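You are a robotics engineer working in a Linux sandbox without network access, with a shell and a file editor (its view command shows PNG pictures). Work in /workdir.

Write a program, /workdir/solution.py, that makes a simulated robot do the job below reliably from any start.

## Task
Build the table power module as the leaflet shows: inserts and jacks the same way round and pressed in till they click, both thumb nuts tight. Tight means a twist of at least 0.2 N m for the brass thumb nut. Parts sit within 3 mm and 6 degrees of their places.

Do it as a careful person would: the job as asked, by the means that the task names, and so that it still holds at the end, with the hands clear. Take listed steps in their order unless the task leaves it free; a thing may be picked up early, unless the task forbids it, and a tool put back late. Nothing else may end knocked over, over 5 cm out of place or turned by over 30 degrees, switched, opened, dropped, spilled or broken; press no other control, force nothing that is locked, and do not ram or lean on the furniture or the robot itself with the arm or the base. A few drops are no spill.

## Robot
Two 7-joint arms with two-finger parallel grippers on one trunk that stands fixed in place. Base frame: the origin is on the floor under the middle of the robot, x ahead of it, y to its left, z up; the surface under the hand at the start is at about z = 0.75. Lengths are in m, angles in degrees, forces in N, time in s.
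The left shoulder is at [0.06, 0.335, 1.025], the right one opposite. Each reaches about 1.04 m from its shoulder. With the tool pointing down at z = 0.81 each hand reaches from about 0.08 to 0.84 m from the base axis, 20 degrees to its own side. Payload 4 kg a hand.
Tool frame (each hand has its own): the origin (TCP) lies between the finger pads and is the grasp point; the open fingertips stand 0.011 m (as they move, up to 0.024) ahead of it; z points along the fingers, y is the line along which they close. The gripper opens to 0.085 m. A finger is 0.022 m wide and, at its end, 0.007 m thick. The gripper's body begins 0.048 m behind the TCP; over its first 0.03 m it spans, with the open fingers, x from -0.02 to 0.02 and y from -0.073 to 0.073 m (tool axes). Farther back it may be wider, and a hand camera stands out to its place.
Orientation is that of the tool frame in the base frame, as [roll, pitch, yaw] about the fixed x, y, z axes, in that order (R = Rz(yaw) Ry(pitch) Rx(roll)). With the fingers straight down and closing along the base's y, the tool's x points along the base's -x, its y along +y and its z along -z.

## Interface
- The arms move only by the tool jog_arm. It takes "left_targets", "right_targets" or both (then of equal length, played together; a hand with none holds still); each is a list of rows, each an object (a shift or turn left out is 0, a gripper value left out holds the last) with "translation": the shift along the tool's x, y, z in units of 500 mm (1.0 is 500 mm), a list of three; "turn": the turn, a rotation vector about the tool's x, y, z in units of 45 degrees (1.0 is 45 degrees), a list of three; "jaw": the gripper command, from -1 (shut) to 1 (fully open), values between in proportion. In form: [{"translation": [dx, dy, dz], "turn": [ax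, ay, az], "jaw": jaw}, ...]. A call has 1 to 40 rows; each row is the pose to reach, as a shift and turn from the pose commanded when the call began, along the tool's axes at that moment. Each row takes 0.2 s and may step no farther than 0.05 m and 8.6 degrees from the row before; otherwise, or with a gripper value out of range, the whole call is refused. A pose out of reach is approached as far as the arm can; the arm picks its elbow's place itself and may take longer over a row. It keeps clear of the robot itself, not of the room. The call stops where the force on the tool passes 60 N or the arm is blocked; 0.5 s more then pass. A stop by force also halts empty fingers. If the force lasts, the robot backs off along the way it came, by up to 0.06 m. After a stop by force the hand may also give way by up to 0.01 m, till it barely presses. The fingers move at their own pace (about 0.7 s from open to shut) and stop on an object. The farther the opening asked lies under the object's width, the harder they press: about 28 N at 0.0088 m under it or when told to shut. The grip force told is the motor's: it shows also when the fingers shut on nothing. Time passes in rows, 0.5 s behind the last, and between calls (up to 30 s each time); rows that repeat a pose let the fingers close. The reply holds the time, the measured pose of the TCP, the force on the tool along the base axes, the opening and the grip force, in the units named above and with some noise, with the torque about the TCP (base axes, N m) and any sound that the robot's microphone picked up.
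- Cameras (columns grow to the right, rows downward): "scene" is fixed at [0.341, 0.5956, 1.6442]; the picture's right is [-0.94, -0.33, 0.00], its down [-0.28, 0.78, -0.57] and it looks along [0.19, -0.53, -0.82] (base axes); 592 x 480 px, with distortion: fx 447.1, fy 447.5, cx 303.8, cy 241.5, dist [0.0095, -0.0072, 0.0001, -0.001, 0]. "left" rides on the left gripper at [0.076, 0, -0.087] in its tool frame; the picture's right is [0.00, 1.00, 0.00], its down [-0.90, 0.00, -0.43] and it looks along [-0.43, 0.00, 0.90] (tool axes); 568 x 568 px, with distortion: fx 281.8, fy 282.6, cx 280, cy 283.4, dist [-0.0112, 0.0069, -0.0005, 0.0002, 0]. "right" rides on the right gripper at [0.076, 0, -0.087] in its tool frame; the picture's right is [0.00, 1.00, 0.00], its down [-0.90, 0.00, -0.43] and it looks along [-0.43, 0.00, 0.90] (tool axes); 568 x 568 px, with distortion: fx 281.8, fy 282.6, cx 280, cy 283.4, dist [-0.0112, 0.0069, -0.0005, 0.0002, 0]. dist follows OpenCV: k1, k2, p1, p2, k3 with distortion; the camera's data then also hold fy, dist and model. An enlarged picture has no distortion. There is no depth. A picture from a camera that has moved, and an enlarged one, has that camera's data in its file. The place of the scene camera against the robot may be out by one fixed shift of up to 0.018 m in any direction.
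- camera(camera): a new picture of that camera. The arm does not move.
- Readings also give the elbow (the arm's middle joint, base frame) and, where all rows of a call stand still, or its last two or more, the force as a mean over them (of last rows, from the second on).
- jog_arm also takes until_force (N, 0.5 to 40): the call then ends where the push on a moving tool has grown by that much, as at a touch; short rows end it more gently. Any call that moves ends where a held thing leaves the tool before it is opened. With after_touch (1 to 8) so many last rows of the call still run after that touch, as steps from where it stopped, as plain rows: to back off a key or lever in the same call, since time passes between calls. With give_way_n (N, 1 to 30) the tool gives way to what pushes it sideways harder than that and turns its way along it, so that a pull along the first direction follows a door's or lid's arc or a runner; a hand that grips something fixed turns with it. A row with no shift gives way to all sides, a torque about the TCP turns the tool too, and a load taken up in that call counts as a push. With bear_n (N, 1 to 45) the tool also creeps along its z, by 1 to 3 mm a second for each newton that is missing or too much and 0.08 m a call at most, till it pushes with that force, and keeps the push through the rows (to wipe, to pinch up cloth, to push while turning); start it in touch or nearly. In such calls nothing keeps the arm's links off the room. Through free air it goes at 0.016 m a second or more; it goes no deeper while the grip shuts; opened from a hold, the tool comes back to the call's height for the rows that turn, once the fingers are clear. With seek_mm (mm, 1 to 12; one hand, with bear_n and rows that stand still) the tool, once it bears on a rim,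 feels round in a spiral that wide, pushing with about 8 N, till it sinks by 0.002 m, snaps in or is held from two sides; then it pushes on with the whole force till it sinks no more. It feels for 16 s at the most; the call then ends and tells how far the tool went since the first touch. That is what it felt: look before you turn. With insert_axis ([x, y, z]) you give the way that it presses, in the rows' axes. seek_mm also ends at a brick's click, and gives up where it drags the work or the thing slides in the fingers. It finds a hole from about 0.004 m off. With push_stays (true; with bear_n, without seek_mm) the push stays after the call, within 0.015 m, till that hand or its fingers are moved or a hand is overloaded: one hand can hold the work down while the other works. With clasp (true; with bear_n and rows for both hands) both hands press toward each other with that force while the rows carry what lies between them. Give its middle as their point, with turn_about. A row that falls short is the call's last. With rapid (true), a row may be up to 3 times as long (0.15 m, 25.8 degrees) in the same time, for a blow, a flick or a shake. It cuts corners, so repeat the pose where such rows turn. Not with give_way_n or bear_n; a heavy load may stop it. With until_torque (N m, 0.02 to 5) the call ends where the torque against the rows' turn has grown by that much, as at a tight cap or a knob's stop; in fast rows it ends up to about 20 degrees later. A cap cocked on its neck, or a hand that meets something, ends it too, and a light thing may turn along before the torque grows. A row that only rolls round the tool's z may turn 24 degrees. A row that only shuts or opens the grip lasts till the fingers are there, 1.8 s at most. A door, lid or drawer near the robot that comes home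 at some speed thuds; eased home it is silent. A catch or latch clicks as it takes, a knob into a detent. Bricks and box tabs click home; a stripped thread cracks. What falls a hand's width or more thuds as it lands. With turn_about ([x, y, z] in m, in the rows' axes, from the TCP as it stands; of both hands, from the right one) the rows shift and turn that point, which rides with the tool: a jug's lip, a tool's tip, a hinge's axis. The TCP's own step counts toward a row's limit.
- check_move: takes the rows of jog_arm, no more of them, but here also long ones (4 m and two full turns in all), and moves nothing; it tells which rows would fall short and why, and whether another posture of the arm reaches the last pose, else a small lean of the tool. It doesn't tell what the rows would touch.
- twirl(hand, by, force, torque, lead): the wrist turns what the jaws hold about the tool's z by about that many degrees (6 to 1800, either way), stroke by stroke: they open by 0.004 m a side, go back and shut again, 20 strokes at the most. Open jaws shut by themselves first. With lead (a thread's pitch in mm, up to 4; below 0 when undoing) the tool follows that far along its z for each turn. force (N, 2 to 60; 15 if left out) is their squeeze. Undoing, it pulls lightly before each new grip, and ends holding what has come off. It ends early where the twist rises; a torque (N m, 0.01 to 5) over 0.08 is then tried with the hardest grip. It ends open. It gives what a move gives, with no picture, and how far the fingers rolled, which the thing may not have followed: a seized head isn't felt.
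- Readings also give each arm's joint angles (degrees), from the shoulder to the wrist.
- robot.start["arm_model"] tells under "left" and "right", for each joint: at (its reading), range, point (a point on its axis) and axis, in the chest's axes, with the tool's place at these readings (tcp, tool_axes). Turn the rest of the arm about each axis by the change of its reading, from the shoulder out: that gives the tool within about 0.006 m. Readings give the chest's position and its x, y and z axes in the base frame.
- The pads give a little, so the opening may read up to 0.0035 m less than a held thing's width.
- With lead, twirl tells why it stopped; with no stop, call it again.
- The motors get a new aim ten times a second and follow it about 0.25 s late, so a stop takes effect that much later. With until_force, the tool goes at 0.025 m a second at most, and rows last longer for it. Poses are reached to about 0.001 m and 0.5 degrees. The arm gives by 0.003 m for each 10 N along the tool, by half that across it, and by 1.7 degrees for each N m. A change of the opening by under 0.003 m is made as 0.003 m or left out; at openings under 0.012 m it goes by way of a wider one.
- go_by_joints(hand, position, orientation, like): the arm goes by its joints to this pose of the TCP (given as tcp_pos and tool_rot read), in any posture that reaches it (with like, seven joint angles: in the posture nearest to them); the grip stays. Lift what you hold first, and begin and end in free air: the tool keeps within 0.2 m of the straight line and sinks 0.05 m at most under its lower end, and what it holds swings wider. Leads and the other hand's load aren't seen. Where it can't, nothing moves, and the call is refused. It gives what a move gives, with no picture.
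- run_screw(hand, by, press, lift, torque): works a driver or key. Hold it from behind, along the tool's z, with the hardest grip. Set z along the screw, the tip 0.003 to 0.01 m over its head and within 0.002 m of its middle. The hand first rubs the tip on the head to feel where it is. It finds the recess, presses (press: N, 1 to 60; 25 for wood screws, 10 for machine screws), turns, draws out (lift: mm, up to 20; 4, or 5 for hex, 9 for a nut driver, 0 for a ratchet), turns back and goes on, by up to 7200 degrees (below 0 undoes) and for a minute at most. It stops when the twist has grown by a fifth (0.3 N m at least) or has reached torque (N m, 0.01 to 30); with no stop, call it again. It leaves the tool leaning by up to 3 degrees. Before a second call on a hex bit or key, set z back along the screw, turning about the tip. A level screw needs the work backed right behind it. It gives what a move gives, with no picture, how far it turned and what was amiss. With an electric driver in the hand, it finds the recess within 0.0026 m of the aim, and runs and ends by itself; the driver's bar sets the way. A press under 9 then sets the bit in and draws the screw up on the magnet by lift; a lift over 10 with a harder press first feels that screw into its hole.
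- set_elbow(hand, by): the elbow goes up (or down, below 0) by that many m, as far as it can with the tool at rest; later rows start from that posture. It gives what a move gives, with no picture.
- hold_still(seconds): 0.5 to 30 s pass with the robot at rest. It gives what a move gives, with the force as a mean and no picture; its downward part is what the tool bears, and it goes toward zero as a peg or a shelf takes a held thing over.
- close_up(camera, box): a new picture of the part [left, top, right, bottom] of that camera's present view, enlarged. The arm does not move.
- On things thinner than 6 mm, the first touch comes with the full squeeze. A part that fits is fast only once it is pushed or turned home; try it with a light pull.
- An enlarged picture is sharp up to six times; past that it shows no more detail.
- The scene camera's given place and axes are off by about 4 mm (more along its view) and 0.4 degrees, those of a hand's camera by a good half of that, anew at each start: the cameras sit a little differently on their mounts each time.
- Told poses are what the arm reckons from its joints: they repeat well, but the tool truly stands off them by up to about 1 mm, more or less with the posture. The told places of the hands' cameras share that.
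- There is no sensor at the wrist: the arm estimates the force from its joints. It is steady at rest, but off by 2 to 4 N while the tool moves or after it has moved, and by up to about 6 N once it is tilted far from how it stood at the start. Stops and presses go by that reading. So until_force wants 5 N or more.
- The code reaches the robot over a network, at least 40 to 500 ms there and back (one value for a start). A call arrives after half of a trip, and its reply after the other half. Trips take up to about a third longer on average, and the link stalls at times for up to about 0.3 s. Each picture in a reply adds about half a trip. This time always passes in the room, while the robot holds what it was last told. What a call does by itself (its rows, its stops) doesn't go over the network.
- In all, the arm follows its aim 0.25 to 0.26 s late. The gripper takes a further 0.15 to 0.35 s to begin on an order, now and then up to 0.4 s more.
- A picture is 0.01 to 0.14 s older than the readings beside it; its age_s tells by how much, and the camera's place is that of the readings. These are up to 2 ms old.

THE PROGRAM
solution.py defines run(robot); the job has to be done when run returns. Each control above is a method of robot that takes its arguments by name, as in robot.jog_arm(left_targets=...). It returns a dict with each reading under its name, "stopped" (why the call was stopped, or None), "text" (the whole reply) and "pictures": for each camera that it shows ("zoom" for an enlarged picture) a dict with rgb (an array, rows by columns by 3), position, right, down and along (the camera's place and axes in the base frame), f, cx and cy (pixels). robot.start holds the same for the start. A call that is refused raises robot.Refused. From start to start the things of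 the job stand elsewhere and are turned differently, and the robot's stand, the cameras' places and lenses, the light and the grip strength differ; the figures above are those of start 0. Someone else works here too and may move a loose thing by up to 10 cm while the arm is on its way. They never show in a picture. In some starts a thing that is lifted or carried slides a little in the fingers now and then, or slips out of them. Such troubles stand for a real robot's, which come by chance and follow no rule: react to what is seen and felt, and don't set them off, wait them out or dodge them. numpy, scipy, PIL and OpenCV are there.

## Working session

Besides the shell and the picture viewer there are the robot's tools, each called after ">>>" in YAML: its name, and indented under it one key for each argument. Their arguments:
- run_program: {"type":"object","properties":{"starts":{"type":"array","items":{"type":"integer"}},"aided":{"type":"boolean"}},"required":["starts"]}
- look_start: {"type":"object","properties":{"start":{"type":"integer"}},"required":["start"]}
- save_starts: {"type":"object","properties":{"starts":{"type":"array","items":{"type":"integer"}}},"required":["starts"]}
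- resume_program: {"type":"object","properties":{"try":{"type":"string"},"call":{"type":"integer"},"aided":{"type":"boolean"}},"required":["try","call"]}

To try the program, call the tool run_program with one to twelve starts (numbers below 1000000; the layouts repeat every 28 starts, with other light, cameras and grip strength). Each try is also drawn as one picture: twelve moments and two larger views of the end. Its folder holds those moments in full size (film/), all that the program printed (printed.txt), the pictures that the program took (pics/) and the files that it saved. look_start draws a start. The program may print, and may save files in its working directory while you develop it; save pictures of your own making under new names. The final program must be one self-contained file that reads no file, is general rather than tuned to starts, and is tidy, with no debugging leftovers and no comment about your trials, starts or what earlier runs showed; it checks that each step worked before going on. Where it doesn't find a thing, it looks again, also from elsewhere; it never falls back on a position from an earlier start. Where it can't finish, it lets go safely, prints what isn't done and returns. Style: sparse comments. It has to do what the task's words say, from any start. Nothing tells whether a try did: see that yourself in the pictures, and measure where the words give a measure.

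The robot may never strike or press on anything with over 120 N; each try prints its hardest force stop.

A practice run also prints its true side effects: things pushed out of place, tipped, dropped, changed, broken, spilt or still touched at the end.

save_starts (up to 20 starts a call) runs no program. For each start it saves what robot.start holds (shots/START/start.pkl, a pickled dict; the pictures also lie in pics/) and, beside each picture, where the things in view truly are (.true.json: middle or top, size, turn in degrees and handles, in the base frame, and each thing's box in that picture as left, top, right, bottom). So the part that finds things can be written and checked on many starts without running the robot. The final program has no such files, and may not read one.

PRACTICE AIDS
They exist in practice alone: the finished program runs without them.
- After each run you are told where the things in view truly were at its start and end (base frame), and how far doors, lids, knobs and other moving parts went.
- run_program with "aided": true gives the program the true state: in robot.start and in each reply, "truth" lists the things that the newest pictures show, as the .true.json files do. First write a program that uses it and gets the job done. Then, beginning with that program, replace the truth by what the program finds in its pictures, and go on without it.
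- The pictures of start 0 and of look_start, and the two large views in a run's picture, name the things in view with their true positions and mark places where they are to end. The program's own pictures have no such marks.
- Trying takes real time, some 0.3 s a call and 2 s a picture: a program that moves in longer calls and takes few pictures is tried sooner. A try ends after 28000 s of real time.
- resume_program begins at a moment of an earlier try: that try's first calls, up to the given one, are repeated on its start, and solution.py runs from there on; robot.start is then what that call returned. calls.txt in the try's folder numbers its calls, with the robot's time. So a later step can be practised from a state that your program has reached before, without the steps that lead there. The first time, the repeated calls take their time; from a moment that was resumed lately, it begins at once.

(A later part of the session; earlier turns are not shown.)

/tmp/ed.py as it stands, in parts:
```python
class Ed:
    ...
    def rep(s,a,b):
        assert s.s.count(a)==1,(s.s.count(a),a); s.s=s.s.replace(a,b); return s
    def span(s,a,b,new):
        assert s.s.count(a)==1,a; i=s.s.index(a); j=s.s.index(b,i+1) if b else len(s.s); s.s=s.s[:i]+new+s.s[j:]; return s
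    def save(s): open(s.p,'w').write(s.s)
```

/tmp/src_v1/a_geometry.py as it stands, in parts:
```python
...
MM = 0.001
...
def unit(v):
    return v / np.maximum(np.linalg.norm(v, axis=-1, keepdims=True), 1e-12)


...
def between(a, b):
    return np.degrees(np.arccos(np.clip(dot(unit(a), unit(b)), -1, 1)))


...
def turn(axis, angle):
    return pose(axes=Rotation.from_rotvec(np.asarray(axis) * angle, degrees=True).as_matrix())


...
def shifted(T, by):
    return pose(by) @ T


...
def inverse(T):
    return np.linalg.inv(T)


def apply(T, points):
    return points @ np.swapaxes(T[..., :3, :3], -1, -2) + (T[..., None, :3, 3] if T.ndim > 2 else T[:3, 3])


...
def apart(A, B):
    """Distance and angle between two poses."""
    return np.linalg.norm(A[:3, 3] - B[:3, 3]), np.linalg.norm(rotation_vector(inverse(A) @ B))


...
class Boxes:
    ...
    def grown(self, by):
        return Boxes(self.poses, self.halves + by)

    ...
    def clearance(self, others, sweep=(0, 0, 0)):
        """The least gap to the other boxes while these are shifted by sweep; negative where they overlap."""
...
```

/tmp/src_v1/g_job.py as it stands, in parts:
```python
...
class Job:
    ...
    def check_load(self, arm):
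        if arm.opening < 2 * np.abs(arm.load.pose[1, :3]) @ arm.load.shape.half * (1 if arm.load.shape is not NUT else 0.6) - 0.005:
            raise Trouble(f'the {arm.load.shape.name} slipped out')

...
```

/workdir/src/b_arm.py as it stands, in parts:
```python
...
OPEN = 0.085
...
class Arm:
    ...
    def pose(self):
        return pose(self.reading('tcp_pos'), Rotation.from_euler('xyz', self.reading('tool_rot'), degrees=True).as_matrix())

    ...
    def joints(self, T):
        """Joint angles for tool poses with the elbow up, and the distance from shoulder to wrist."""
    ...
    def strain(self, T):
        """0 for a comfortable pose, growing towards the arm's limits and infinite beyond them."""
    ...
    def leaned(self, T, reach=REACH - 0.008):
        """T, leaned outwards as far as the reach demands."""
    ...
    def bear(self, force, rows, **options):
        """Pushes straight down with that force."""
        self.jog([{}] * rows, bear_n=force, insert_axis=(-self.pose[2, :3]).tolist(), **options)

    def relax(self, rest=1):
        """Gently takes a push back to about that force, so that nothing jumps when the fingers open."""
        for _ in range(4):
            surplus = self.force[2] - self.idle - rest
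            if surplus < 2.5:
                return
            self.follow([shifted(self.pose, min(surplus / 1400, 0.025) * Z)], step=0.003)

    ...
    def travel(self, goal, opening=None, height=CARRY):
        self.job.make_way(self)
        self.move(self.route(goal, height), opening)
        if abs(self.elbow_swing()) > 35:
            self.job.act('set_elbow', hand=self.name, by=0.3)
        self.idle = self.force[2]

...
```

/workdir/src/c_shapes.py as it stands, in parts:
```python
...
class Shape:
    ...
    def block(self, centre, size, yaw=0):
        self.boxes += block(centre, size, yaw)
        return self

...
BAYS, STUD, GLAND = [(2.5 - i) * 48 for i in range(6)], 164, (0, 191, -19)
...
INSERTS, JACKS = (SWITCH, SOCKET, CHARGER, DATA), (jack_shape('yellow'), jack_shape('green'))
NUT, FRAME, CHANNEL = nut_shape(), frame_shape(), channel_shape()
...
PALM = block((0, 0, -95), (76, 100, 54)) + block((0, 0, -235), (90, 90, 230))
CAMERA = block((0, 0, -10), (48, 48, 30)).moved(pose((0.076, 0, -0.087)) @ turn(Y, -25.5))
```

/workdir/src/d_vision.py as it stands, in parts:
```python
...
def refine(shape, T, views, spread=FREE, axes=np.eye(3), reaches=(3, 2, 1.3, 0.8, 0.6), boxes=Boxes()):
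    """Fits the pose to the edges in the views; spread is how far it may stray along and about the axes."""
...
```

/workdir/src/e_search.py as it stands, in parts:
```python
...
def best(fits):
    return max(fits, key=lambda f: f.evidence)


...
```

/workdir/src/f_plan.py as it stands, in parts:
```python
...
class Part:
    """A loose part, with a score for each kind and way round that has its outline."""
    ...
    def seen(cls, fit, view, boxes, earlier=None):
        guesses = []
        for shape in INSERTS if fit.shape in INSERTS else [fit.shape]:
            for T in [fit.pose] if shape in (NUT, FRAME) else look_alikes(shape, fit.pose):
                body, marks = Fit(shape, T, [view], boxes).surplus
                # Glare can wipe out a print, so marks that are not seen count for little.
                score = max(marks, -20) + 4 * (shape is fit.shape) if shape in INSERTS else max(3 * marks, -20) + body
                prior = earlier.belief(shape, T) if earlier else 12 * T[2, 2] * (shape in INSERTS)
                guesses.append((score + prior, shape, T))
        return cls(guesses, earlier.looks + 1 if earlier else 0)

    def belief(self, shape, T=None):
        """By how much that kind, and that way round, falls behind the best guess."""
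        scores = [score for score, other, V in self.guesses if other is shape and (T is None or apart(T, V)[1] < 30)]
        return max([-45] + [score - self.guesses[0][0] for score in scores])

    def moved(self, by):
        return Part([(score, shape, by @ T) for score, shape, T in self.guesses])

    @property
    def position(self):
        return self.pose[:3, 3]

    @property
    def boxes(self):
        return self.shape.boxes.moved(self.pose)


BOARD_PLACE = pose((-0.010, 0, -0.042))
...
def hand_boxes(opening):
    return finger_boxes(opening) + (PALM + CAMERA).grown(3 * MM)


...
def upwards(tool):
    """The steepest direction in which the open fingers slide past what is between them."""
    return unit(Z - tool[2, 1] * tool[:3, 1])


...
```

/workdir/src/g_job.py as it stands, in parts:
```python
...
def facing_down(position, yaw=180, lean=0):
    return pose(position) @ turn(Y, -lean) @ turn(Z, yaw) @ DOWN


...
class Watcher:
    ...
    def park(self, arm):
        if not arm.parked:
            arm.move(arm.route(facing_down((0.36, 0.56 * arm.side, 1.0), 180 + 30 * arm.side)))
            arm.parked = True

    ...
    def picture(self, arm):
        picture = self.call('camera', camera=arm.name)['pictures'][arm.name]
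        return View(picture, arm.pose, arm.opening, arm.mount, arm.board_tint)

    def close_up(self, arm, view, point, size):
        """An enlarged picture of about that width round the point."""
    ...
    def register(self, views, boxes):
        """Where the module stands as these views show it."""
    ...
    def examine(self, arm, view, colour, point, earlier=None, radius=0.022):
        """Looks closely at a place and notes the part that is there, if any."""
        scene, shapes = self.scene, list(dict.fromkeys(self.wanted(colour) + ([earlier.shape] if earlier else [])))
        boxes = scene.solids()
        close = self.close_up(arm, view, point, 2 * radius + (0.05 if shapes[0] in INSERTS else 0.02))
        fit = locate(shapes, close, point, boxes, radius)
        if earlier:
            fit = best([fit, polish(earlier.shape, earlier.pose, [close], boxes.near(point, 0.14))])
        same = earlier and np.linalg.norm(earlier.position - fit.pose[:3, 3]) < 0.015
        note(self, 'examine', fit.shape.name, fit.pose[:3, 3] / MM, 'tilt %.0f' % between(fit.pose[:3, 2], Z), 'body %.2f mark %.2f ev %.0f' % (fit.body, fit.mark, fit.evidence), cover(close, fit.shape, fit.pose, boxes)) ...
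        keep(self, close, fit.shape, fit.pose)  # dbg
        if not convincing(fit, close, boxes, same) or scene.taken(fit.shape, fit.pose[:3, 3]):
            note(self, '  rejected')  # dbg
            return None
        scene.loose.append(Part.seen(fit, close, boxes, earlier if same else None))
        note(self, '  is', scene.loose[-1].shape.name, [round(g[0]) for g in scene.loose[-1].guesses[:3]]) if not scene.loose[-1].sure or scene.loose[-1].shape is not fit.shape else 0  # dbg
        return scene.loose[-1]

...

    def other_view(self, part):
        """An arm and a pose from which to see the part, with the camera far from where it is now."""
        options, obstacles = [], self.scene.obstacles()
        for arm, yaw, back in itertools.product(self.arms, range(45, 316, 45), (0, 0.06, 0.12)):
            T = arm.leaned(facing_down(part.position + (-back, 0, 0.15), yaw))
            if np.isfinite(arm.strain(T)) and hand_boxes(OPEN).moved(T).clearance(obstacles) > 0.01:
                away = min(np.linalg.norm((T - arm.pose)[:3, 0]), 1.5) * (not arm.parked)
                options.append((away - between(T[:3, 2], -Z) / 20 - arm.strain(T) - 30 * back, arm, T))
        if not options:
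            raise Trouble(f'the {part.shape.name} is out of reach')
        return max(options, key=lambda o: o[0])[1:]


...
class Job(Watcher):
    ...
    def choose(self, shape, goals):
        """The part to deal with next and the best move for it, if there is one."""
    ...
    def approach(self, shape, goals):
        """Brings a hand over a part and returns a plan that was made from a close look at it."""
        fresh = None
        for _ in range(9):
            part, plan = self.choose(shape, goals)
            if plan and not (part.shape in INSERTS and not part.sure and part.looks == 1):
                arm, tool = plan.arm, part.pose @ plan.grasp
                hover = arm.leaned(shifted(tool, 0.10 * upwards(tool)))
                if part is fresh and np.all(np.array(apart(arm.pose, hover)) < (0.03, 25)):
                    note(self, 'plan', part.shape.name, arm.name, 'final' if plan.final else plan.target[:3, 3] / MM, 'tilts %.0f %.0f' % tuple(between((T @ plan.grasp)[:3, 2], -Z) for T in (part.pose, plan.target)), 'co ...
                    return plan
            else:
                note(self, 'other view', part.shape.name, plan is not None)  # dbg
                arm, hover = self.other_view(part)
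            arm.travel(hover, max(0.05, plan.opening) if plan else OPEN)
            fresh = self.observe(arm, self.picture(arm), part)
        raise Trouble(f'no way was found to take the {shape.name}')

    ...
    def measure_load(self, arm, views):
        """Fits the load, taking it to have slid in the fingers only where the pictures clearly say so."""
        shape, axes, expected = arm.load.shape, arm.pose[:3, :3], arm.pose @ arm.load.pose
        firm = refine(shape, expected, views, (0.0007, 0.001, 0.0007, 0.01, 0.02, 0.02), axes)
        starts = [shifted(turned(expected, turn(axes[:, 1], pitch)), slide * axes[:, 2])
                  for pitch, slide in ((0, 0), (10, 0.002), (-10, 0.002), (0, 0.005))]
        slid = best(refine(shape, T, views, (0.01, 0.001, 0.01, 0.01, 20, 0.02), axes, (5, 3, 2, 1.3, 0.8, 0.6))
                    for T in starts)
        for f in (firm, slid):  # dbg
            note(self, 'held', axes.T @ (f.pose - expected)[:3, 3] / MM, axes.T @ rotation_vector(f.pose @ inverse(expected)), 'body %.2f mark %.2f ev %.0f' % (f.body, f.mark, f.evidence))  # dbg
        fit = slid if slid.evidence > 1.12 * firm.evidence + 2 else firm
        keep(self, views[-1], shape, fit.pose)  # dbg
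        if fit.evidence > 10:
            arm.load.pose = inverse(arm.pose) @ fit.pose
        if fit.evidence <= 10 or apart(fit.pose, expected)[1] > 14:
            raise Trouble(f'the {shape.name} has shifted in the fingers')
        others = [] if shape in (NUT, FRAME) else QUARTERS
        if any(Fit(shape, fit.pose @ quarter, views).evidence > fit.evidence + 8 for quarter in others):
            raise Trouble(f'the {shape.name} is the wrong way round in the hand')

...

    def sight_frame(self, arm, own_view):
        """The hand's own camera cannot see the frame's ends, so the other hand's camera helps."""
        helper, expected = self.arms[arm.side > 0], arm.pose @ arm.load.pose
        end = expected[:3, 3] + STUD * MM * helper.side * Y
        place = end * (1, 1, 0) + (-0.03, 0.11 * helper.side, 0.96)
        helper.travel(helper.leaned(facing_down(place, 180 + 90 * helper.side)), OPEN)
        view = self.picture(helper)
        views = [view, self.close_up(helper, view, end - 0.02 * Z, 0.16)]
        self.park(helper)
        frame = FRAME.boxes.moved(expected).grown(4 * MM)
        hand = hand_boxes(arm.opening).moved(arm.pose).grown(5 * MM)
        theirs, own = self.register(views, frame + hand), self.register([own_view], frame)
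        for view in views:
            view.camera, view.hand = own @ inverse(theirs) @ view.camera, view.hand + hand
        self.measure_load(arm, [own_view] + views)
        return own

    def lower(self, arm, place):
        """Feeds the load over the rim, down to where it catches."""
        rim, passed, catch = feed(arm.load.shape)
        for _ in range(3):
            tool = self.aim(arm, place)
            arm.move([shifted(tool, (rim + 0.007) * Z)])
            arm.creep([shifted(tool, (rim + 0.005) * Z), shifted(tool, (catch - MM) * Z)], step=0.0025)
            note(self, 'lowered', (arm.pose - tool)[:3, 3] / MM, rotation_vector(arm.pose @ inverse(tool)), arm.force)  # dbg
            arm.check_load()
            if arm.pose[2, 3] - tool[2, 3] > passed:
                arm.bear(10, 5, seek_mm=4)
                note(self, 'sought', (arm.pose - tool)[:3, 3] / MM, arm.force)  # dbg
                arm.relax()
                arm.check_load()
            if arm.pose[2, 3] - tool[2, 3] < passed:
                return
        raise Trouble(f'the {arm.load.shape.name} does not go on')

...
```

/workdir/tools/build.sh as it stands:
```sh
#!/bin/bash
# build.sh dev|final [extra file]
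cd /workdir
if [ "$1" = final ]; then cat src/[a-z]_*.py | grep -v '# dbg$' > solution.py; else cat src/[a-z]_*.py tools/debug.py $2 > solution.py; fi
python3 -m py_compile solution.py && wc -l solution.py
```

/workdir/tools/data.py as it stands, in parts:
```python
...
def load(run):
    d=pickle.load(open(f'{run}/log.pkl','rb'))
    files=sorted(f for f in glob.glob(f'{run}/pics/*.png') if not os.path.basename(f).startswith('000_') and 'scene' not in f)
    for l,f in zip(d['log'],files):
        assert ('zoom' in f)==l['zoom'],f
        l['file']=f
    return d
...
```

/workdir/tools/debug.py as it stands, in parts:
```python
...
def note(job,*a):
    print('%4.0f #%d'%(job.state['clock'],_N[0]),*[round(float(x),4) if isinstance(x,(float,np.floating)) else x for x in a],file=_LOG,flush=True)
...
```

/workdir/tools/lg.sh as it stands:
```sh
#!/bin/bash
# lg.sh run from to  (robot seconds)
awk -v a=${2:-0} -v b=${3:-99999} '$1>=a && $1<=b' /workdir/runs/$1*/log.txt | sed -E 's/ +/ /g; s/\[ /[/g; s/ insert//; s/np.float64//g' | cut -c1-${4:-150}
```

```bash
cd /workdir && cat > /tmp/e.py <<'E'
exec(open('/workdir/tools/ed.py').read())
Ed('f_plan.py').rep('''                prior = earlier.belief(shape, T) if earlier else 12 * T[2, 2] * (shape in INSERTS)
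                guesses.append((score + prior, shape, T))
''','''                if earlier:
                    score += earlier.belief(shape, T) + (apart(T, earlier.pose)[1] < 30)
                elif shape in INSERTS:
                    score += 12 * T[2, 2]
                guesses.append((score, shape, T))
''').rep('''    def moved(self, by):
        return Part(''','''    @property
    def doubtful(self):
        """Whether more has to be seen before it is worth taking; of a jack, the end with the port is enough."""
        if self.shape in JACKS:
            return max(self.belief(self.shape, self.pose @ turn(axis, 180)) for axis in (X, Y)) > -12
        return not self.sure

    def moved(self, by):
        return Part(''').save()
Ed('g_job.py').span('''    def other_view(self, part):''','''        if not options:''','''    def other_view(self, part):
        """An arm and a pose from which to see the part's face, with the camera far from where it is now."""
        options, obstacles = [], self.scene.obstacles()
        for arm, yaw, back in itertools.product(self.arms, range(45, 316, 45), (0, 0.06, 0.12)):
            T = arm.leaned(facing_down(part.position + (-back, 0, 0.14), yaw) @ pose(0.03 * X))
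            if np.isfinite(arm.strain(T)) and hand_boxes(OPEN).moved(T).clearance(obstacles) > 0.01:
                away = min(np.linalg.norm((T - arm.pose)[:3, 0]), 1.5) * (not arm.parked)
                facing = part.pose[:3, 2] @ unit(apply(T, EYE) - part.position)
                options.append((away + 8 * facing - between(T[:3, 2], -Z) / 20 - arm.strain(T) - 30 * back, arm, T))
''').span('''        fresh = None
        for _ in range(9):''','''            else:
                note(self, 'other view\'''','''        fresh = None
        for attempt in range(9):
            part, plan = self.choose(shape, goals)
            if plan and not (part.doubtful and part.looks == 1):
                arm, tool = plan.arm, part.pose @ plan.grasp
                hover = arm.leaned(shifted(tool, 0.10 * upwards(tool)))
                there = np.all(np.array(apart(arm.pose, hover)) < (0.03, 25))
                if part is fresh and (there or part.looks > 3):
                    note(self, 'plan', part.shape.name, arm.name, 'final' if plan.final else plan.target[:3, 3] / MM, 'tilts %.0f %.0f' % tuple(between((T @ plan.grasp)[:3, 2], -Z) for T in (part.pose, plan.target)), 'cost %.1f' % plan.cost, plan.opening - plan.width, arm.joints(tool)[0].round())  # dbg
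                    if not there:
                        arm.travel(hover, plan.opening)
                    return plan
''').rep("for attempt in range(9)","for _ in range(9)").save()
Ed('c_shapes.py').rep("CAMERA = block((0, 0, -10), (48, 48, 30)).moved(pose((0.076, 0, -0.087)) @ turn(Y, -25.5))","EYE = np.array([0.076, 0, -0.087])\nCAMERA = block((0, 0, -10), (48, 48, 30)).moved(pose(EYE) @ turn(Y, -25.5))").save()
E
cat tools/ed.py; python3 /tmp/e.py && tools/build.sh dev && grep -n "def other_view" -A16 src/g_job.py;  grep -n "def approach" -A24 src/g_job.py | cut -c1-130; tools/lg.sh 021_start237 560 670 170
```

```text
class Ed:
    def __init__(s,f): s.p='/workdir/src/'+f; s.s=open(s.p).read()
    def rep(s,a,b):
        assert s.s.count(a)==1,(s.s.count(a),a); s.s=s.s.replace(a,b); return s
    def span(s,a,b,new):
        assert s.s.count(a)==1,a; i=s.s.index(a); j=s.s.index(b,i+1) if b else len(s.s); s.s=s.s[:i]+new+s.s[j:]; return s
    def save(s): open(s.p,'w').write(s.s)
1817 solution.py
228:    def other_view(self, part):
229-        """An arm and a pose from which to see the part's face, with the camera far from where it is now."""
230-        options, obstacles = [], self.scene.obstacles()
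231-        for arm, yaw, back in itertools.product(self.arms, range(45, 316, 45), (0, 0.06, 0.12)):
232-            T = arm.leaned(facing_down(part.position + (-back, 0, 0.14), yaw) @ pose(0.03 * X))
233-            if np.isfinite(arm.strain(T)) and hand_boxes(OPEN).moved(T).clearance(obstacles) > 0.01:
234-                away = min(np.linalg.norm((T - arm.pose)[:3, 0]), 1.5) * (not arm.parked)
235-                facing = part.pose[:3, 2] @ unit(apply(T, EYE) - part.position)
236-                options.append((away + 8 * facing - between(T[:3, 2], -Z) / 20 - arm.strain(T) - 30 * back, arm, T))
237-        if not options:
238-            raise Trouble(f'the {part.shape.name} is out of reach')
239-        return max(options, key=lambda o: o[0])[1:]
240-
241-
242-# ---------------------------------------------------------------- the job
243-
244-STROKE, LEAD = 180, 0.5 * MM
276:    def approach(self, shape, goals):
277-        """Brings a hand over a part and returns a plan that was made from a close look at it."""
278-        fresh = None
279-        for _ in range(9):
280-            part, plan = self.choose(shape, goals)
281-            if plan and not (part.doubtful and part.looks == 1):
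282-                arm, tool = plan.arm, part.pose @ plan.grasp
283-                hover = arm.leaned(shifted(tool, 0.10 * upwards(tool)))
284-                there = np.all(np.array(apart(arm.pose, hover)) < (0.03, 25))
285-                if part is fresh and (there or part.looks > 3):
286-                    note(self, 'plan', part.shape.name, arm.name, 'final' if plan.final else plan.target[:3, 3] / MM, 'tilts %
287-                    if not there:
288-                        arm.travel(hover, plan.opening)
289-                    return plan
290-            else:
291-                note(self, 'other view', part.shape.name, plan is not None)  # dbg
292-                arm, hover = self.other_view(part)
293-            arm.travel(hover, max(0.05, plan.opening) if plan else OPEN)
294-            fresh = self.observe(arm, self.picture(arm), part)
295-        raise Trouble(f'no way was found to take the {shape.name}')
296-
297-    def take(self, plan):
298-        arm, part = plan.arm, plan.part
299-        tool = part.pose @ plan.grasp
300-        way = upwards(tool)
 560 #257 frame [492.89 -49.85 764. ] [0. -0. -0.18] 0.94 596
 560 #257 plan face frame right final tilts 0 0 cost -0.0 0.013 [33. 46. 0. 91. -0. 43. -124.]
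 568 #260 grip 0.0581 0.058 [-0.05 0.39 0.48] 31.4
 579 #266 register first 0.6202 0.4309
 579 #266 register [607.29 -50.54 796.54] -0.1303 0.62 0.43
 579 #266 register [608. -49.51 796.83] -0.2294 0.76 0.75
 579 #266 held [-1.75 -1.12 -0.51] [0. 0. 0.01] body 0.63 mark 0.95 ev 272
 579 #266 held [-4.72 -0.56 -1.35] [-0. -0.61 0.01] body 0.75 mark 0.92 ev 391
 586 #268 > jog_arm ["stopped in row 7 (right hand): the force on the tool changed by as much as was asked; the commanded pose now lies on the row's line, as far "]
 588 #269 > jog_arm ["stopped in row 5 (right hand): the force on the tool changed by as much as was asked; the commanded pose now lies on the row's line, as far "]
 590 #269 lowered [0.28 0.08 29.18] [-0.19 0.2 0.32] [0.1 0.2 0.3]
 590 #270 > jog_arm ['the right tool went since the first touch: [-0.0041, 0.0044, -0.0084]', 'stopped in row 5 (right hand): it sank and bears again, or is held from two
 596 #270 sought [-3.62 4.58 20.28] [0.1 0.7 1.7]
 606 #276 register [607.2 -50.64 796.74] -0.1636 0.63 0.5
 606 #276 register [607.97 -49.8 796.61] -0.2105 0.76 0.74
 606 #276 held [0.62 0.13 -0.27] [-0. -0. 0.02] body 0.76 mark 0.89 ev 406
 606 #276 held [0.01 0.12 0.1 ] [-0. -0.31 0.01] body 0.73 mark 0.92 ev 379
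 609 #278 > jog_arm ["stopped in row 8 (right hand): the force on the tool changed by as much as was asked; the commanded pose now lies on the row's line, as far "]
 612 #279 > jog_arm ["stopped in row 10 (right hand): the force on the tool changed by as much as was asked; the commanded pose now lies on the row's line, as far"]
 617 #280 lowered [-0.52 2.96 1.17] [0.22 0. 0.28] [1.5 4.9 3.1]
 624 #286 register [608.23 -50.16 796.36] -0.1517 0.77 0.77
 624 #286 inspect face frame [0.16 -0.22 -0.66 0.04 -0.22 0.91] body 0.99 mark 0.71 ev 420 None
 624 #286 DONE face frame
 636 #290 examine thumb nut [698.68 31.35 765.5 ] tilt 0 body 0.93 mark 1.00 ev 87 0.9609
 636 #290 plan thumb nut left final tilts 0 0 cost 0.5 0.013 [26. 71. 0. 32. -0. 77. -56.]
 645 #293 grip 0.0 0.026 [0.4 -0.98 0.61] 23.5
 648 #295 TROUBLE the thumb nut was missed
 654 #300 examine thumb nut [721.95 90.53 765.5 ] tilt 0 body 0.92 mark 1.00 ev 86 0.9793
 658 #303 examine thumb nut [721.9 90.46 765.5 ] tilt 0 body 0.91 mark 1.00 ev 83 0.9722
 658 #303 plan thumb nut left final tilts 0 0 cost 0.3 0.013 [20. 70. 0. 34. 0. 76. 25.]
 667 #306 grip 0.0257 0.026 [0.23 0.33 0.81] 32.0
 670 #310 held [0.21 0.56 0.21] [-0. 0. 0.] body 0.97 mark 1.00 ev 66
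 670 #310 held [0.55 0.57 -0.17] [-0. 0.57 0. ] body 0.97 mark 1.00 ev 68
 670 #310 register [607.34 -51.5 796.2 ] -0.0979 0.69 0.88
```

```bash
cd /workdir && cat tools/show.py; grep -E "^(25[89]|26[0-9]|27[0-9]|280) " runs/021_start237/all.txt | sed -E 's/ +/ /g; s/T \[.*\]//' | cut -c1-130; for s in 017_start230 017_start231 017_start233 017_start234 017_start235 021_start232 021_start236 021_start238 021_start239 021_start240 021_start241; do echo == $s; tools/lg.sh $s | awk '/plan face frame/{f=1} /DONE face/{f=0} f' | grep -E "register|held|lowered" | head -6 | cut -c9-100; done
```

```text
import sys
exec(open('/workdir/tools/dev.py').read())
ims=[]
for a in sys.argv[3:]:
    r,cs=a.split(':'); K=kept(r)
    for c in cs.split(','):
        raw=c.endswith('r'); c=int(c.rstrip('r'))
        for k in K:
            if k['call']==c: ims.append(label(np.ascontiguousarray((255*(kview(k).rgb/255)**.7).astype('u1')),'#%d'%c) if raw else kdraw(k))
sheet(ims,int(sys.argv[1]),int(sys.argv[2]),'view/a.png')
258 562.2 r 1 [493.4 -49.8 835.7] [-179.9 -0.2 -90.6] F [0.6 0.2 1.2]  0.0713
259 565.6 r 13 {'until_force': 8} [493. -49.6 778.8] [179.9 0.2 -90. ] F [ 0.6 -0.5 2.3]  0.0713
260 567.6 r 1 [492.5 -49.8 779. ] [179.8 0.3 -90.1] F [-0.6 -1.1 2.3]  0.0581
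261 570.0 r 7 [608.4 -48.8 894.9] [-179.9 -0.1 -90.1] F [ 0.3 -0.1 0. ]  0.0581
263 574.3 l 11 [578.3 225.7 960.5] [-179.9 -0.1 90.1] F [-2.2 0.8 3.2]  0.0851
266 579.0 l 11 [361.6 558.8 998.8] [180. 0. 29.9] F [-2. 0.2 2.1]  0.0851
267 585.9 r 1 [607.6 -53.5 853.5] [-179.6 -0.3 -90.4] F [ 0.9 -1.3 0.4]  0.0581
268 588.2 r 17 {'until_force': 8} [607.6 -54.1 845.7] [179.8 -0.7 -90. ] F [0.9 0.5 0. ]  0.0581
269 590.0 r 14 {'until_force': 8} [607.7 -53.7 845.5] [179.8 -0.8 -89.9] F [0.1 0.2 0.3]  0.0581
270 596.2 r 5 {'bear_n': 10, 'seek_mm': 4} [603.8 -49.2 836.6] [-179.9 -3. -91.2] F [0.1 0.7 1.7]  0.0581
271 597.5 r 2 [607.3 -54. 895.4] [-179.7 -0.6 -90.3] F [-0.6 0.1 -0.2]  0.0581
273 601.8 l 11 [576.8 225.3 960. ] [-179.9 0.3 90. ] F [-0.4 -0.8 1.3]  0.0851
276 605.9 l 11 [ 360. 559.9 1001.9] [-179.8 -0.2 30.2] F [ 0.5 -1.6 -0.3]  0.0851
277 609.3 r 1 [608. -53.2 852.2] [179.9 -0.5 -90.3] F [-0.3 0. -0.8]  0.0581
278 611.7 r 16 {'until_force': 8} [606.9 -50.7 842.8] [-179.8 -0.4 -89.8] F [ 0.4 3.1 -0.5]  0.0581
279 614.5 r 13 {'until_force': 8} [607.2 -50.8 828.7] [-180. 0. -89.8] F [ 0.8 -0.6 0.9]  0.0581
280 616.8 r 7 {'until_force': 8} [607. -50.5 817. ] [180. -0.4 -89.9] F [1.5 4.9 3.1]  0.0581
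== 017_start230
2 register [607.57 50.25 796.23] -0.0022 0.67 0.68
2 register [606.4 50.67 796.48] -0.1623 0.67 0.8
2 held [-1.18 -0.62 0.31] [-0. 0. -0.] body 0.90 mark 0.98 ev 541
2 held [-1.2 -0.62 0.56] [-0. 0.09 -0. ] body 0.90 mark 0.98 ev 542
4 lowered [-0.23 -0.66 0.33] [-0.29 0.3 -0.03] [2.1 1.3 2.4]
3 register [607.46 50.42 796.15] 0.0738 0.74 0.83
== 017_start231
7 register first 0.7555 0.4634
7 register [606.08 -51.38 795.67] -0.1689 0.76 0.46
7 register [607.71 -49.6 796.8 ] -0.0999 0.68 0.78
7 held [-0.28 1.05 -0.43] [0. 0. -0.] body 0.89 mark 0.99 ev 506
7 held [-0.25 1.05 -0.42] [0. 0.02 -0. ] body 0.89 mark 0.99 ev 506
0 lowered [0.24 0.48 0.22] [0.1 -0.1 0.1] [-0.4 0.6 0.7]
== 017_start233
8 register [607.56 99.85 796.28] -0.0585 0.7 0.59
8 register [605.82 100.53 796.18] 0.0324 0.69 0.81
8 held [-0.15 -1.5 0.14] [0. -0. -0.01] body 0.85 mark 0.96 ev 494
8 held [-0.98 -1.48 -0.32] [0. -0.39 -0.01] body 0.85 mark 0.98 ev 499
0 lowered [-0.22 -0.48 0.28] [-0. 0.3 -0.32] [-0.5 0.5 0.4]
8 register [607.53 99.9 796.52] -0.0519 0.77 0.78
== 017_start234
1 register first 0.671 0.4606
1 register [654.78 -49.9 795.87] 1.0081 0.67 0.46
1 register [654.04 -49.34 796.62] 1.3611 0.72 0.86
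1 held [-0.63 -0.88 -0.17] [-0. 0. 0.01] body 0.90 mark 0.98 ev 515
1 held [-0.49 -0.87 0.04] [-0. 0.12 0. ] body 0.90 mark 0.98 ev 514
3 lowered [-0.21 -0.55 -0.15] [0.2 0.1 0.13] [0. 0.6 1.9]
== 017_start235
3 register [603.58 47.87 796.02] -1.0205 0.74 0.91
3 register [603.51 46.73 796.34] -1.0092 0.68 0.87
3 held [-0.19 -0.14 -0.74] [0. -0. -0.03] body 0.90 mark 0.98 ev 548
3 held [-0.65 -0.18 -0.83] [0. -0.12 -0.02] body 0.90 mark 0.98 ev 544
5 lowered [-0.66 0.16 0.51] [-0.3 0.11 -0.06] [1.4 -1.2 3.1]
2 register [603.33 46.72 796.06] -1.0106 0.8 0.79
== 021_start232
0 register [607.88 99.58 796.02] 0.0024 0.69 0.53
0 register [607.95 100.17 796.56] -0.0041 0.78 0.87
0 held [0.27 0.52 -0.85] [-0. 0. 0.01] body 0.90 mark 0.98 ev 524
0 held [0.72 0.49 -0.73] [-0. 0.18 0.01] body 0.91 mark 0.99 ev 533
3 lowered [-0.43 -0.27 0.47] [0.1 0.1 0.1] [2.3 -1.2 1.2]
1 register [607.73 99.69 796.25] 0.1268 0.8 0.75
== 021_start236
8 register [653.64 99.18 796.69] -0.1493 0.59 0.67
8 register [652.23 99.57 796.57] -0.2318 0.71 0.85
8 held [0.08 -0.4 -0.07] [0. 0.01 0.01] body 0.88 mark 0.97 ev 544
8 held [1.36 -0.34 -0.07] [0. 0.4 0.01] body 0.89 mark 0.98 ev 548
0 lowered [-0.73 0.13 -0.21] [0.01 -0. 0.12] [1.5 -2.3 2. ]
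7 register [652.22 99.52 796.19] -0.2158 0.81 0.77
== 021_start238
8 register [658.2 -0.28 796.82] 0.0205 0.66 0.55
8 register [658.78 0.87 796.46] 0.1167 0.7 0.7
8 held [-0.67 -1.01 -0.55] [-0. -0. 0.02] body 0.88 mark 0.94 ev 519
8 held [-2.06 -0.97 -0.89] [-0. -0.31 0.01] body 0.85 mark 0.93 ev 484
0 lowered [-0.17 0.14 0.1 ] [0.1 0.1 -0.13] [0.5 3. -0.3]
6 register [658.78 0.75 796.02] 0.1152 0.74 0.69
== 021_start239
1 register first 0.7611 0.4598
1 register [600.94 46.32 795.42] -1.4138 0.76 0.46
1 register [600.25 47.98 796.16] -1.523 0.74 0.86
1 held [-0.41 -0.4 4.06] [0. -0. -0.01] body 0.42 mark 0.47 ev 24
1 held [-0.49 -0.74 5.7 ] [0. -0.34 -0. ] body 0.55 mark 0.02 ev 152
4 lowered [-0.42 -1.05 12.92] [0.06 -0.1 -0.17] [-0.8 -0.5 0. ]
== 021_start240
0 register [657.07 50.15 796.36] -0.1877 0.69 0.69
0 register [657.3 48.95 796.42] 0.0815 0.65 0.78
0 held [0.69 0.18 -1.3 ] [0. 0. 0.01] body 0.68 mark 0.98 ev 310
0 held [2.33 -0.03 0.17] [0. 0.96 0.01] body 0.79 mark 0.99 ev 417
2 lowered [0.83 1.1 0.59] [0.46 -0.3 0.21] [-0.1 0.3 -3.4]
0 register [657.81 50.08 796.27] -0.0699 0.85 0.81
== 021_start241
8 register [608.15 101.04 796.02] 0.045 0.77 0.94
8 register [607.82 99.2 796.36] -0.2242 0.63 0.83
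8 held [0.45 0.03 0.33] [-0. 0. 0.02] body 0.86 mark 0.94 ev 492
8 held [1.64 0.13 0.32] [0. 0.39 0.02] body 0.86 mark 0.96 ev 491
0 lowered [0.52 0.17 -0.65] [-0.1 -0. 0.1] [-0.4 3.6 0.4]
6 register [608. 98.94 796.47] -0.1953 0.81 0.78
```

```bash
cd /workdir && tools/lg.sh 021_start239 | awk '/plan face frame/{f=1} /DONE face/{f=0} f' | cut -c1-120; python3 tools/show.py 2 500 021_start237:266,276 021_start239:$(grep -m1 -E "held.*5.7 " runs/021_start239/log.txt | sed -E 's/.*#([0-9]+) .*/\1/') 021_start240:$(tools/lg.sh 021_start240 | grep -m1 "2.33 -0.03" | sed -E 's/.*#([0-9]+) .*/\1/')
```

```text
 472 #252 plan face frame right final tilts 14 0 cost 0.7 0.013 [52. 43. 0. 99. 24. 33. 0.]
 479 #255 grip 0.0584 0.058 [-0.04 -1.05 -0.13] 37.6
 487 #261 register first 0.7611 0.4598
 487 #261 register [600.94 46.32 795.42] -1.4138 0.76 0.46
 487 #261 register [600.25 47.98 796.16] -1.523 0.74 0.86
 487 #261 held [-0.41 -0.4 4.06] [0. -0. -0.01] body 0.42 mark 0.47 ev 24
 487 #261 held [-0.49 -0.74 5.7 ] [0. -0.34 -0. ] body 0.55 mark 0.02 ev 152
 494 #263 > jog_arm ["stopped in row 13 (right hand): the force on the tool changed by as much as was asked; the command
 498 #264 > jog_arm ["stopped in row 4 (right hand): the force on the tool changed by as much as was asked; the commande
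 499 #264 lowered [-0.42 -1.05 12.92] [0.06 -0.1 -0.17] [-0.8 -0.5 0. ]
 499 #265 > jog_arm ['the right tool went since the first touch: [-0.001, -0.0006, -0.0129]', 'stopped in row 5 (right h
 504 #265 sought [-1.52 -1.45 -0.38] [1.7 1. 0.5]
 516 #273 register [599.93 46.97 796.59] -1.4432 0.81 0.83
 516 #273 inspect face frame [0.45 -0.1 0.11 0. -0.1 -0.05] body 0.99 mark 0.73 ev 393 None
```

View /workdir/view/a.png

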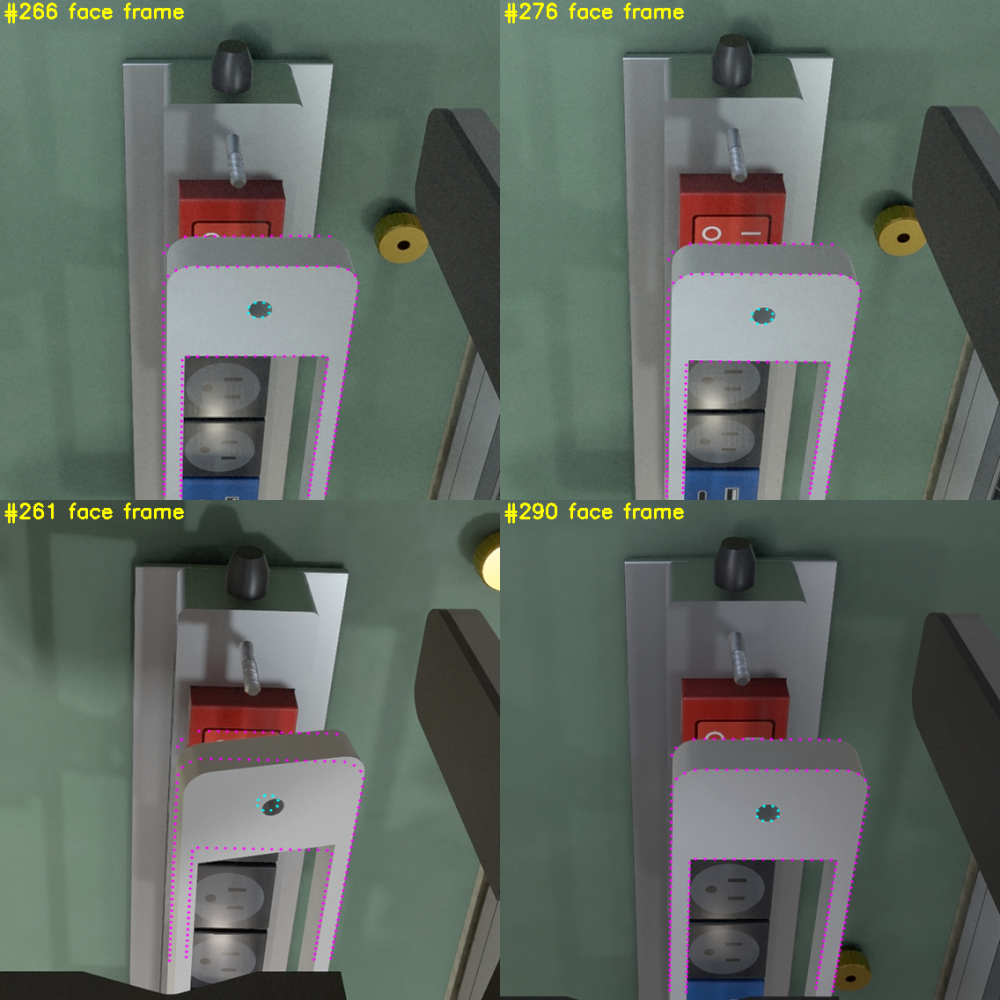

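```bash
cd /workdir && cat > /tmp/e.py <<'E'
exec(open('/workdir/tools/ed.py').read())
Ed('g_job.py').span('''    def sight_frame(self, arm, own_view):''','''    def lower(self''','''    def sight_frame(self, arm, own_view):
        """The hand's own camera cannot see the frame's ends, so the other hand's camera helps from two angles."""
        helper, expected = self.arms[arm.side > 0], arm.pose @ arm.load.pose
        end = expected[:3, 3] + STUD * MM * helper.side * Y
        frame = FRAME.boxes.moved(expected).grown(4 * MM)
        hand = hand_boxes(arm.opening).moved(arm.pose).grown(5 * MM)
        sightings = []
        for beyond, height in ((0.045, 1.05), (0.11, 0.96)):
            place = end * (1, 1, 0) + (-0.03, beyond * helper.side, height)
            helper.travel(helper.leaned(facing_down(place, 180 + 90 * helper.side)), OPEN)
            view = self.picture(helper)
            sightings.append([view, self.close_up(helper, view, end - 0.02 * Z, 0.16)])
        self.park(helper)
        theirs, own = [self.register(views, frame + hand) for views in sightings], self.register([own_view], frame)
        for channel, views in zip(theirs, sightings):
            for view in views:
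                view.camera, view.hand = own @ inverse(channel) @ view.camera, view.hand + hand
        self.measure_load(arm, [own_view] + [views[1] for views in sightings])
        return own

''').rep('''        slid = best(refine(shape, T, views, (0.01, 0.001, 0.01, 0.01, 20, 0.02), axes, (5, 3, 2, 1.3, 0.8, 0.6))
                    for T in starts)
''','''        play = (0.01, 0.001, 0.01, 10 if shape is FRAME else 0.01, 20, 0.02)
        slid = best(refine(shape, T, views, play, axes, (5, 5, 3, 2, 1.3, 0.8, 0.6)) for T in starts)
''').rep('''            if arm.pose[2, 3] - tool[2, 3] > passed:
                arm.bear(10, 5, seek_mm=4)
                note(self, 'sought', (arm.pose - tool)[:3, 3] / MM, arm.force)  # dbg
                arm.relax()
                arm.check_load()
''','''            for options in ({}, {'seek_mm': 4}):
                if arm.pose[2, 3] - tool[2, 3] > passed:
                    arm.bear(10, 8, **options)
                    note(self, 'sought' if options else 'nudged', (arm.pose - tool)[:3, 3] / MM, arm.force)  # dbg
                    arm.relax()
                    arm.check_load()
''').save()
E
python3 /tmp/e.py && tools/build.sh dev
```

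```text
1821 solution.py
```

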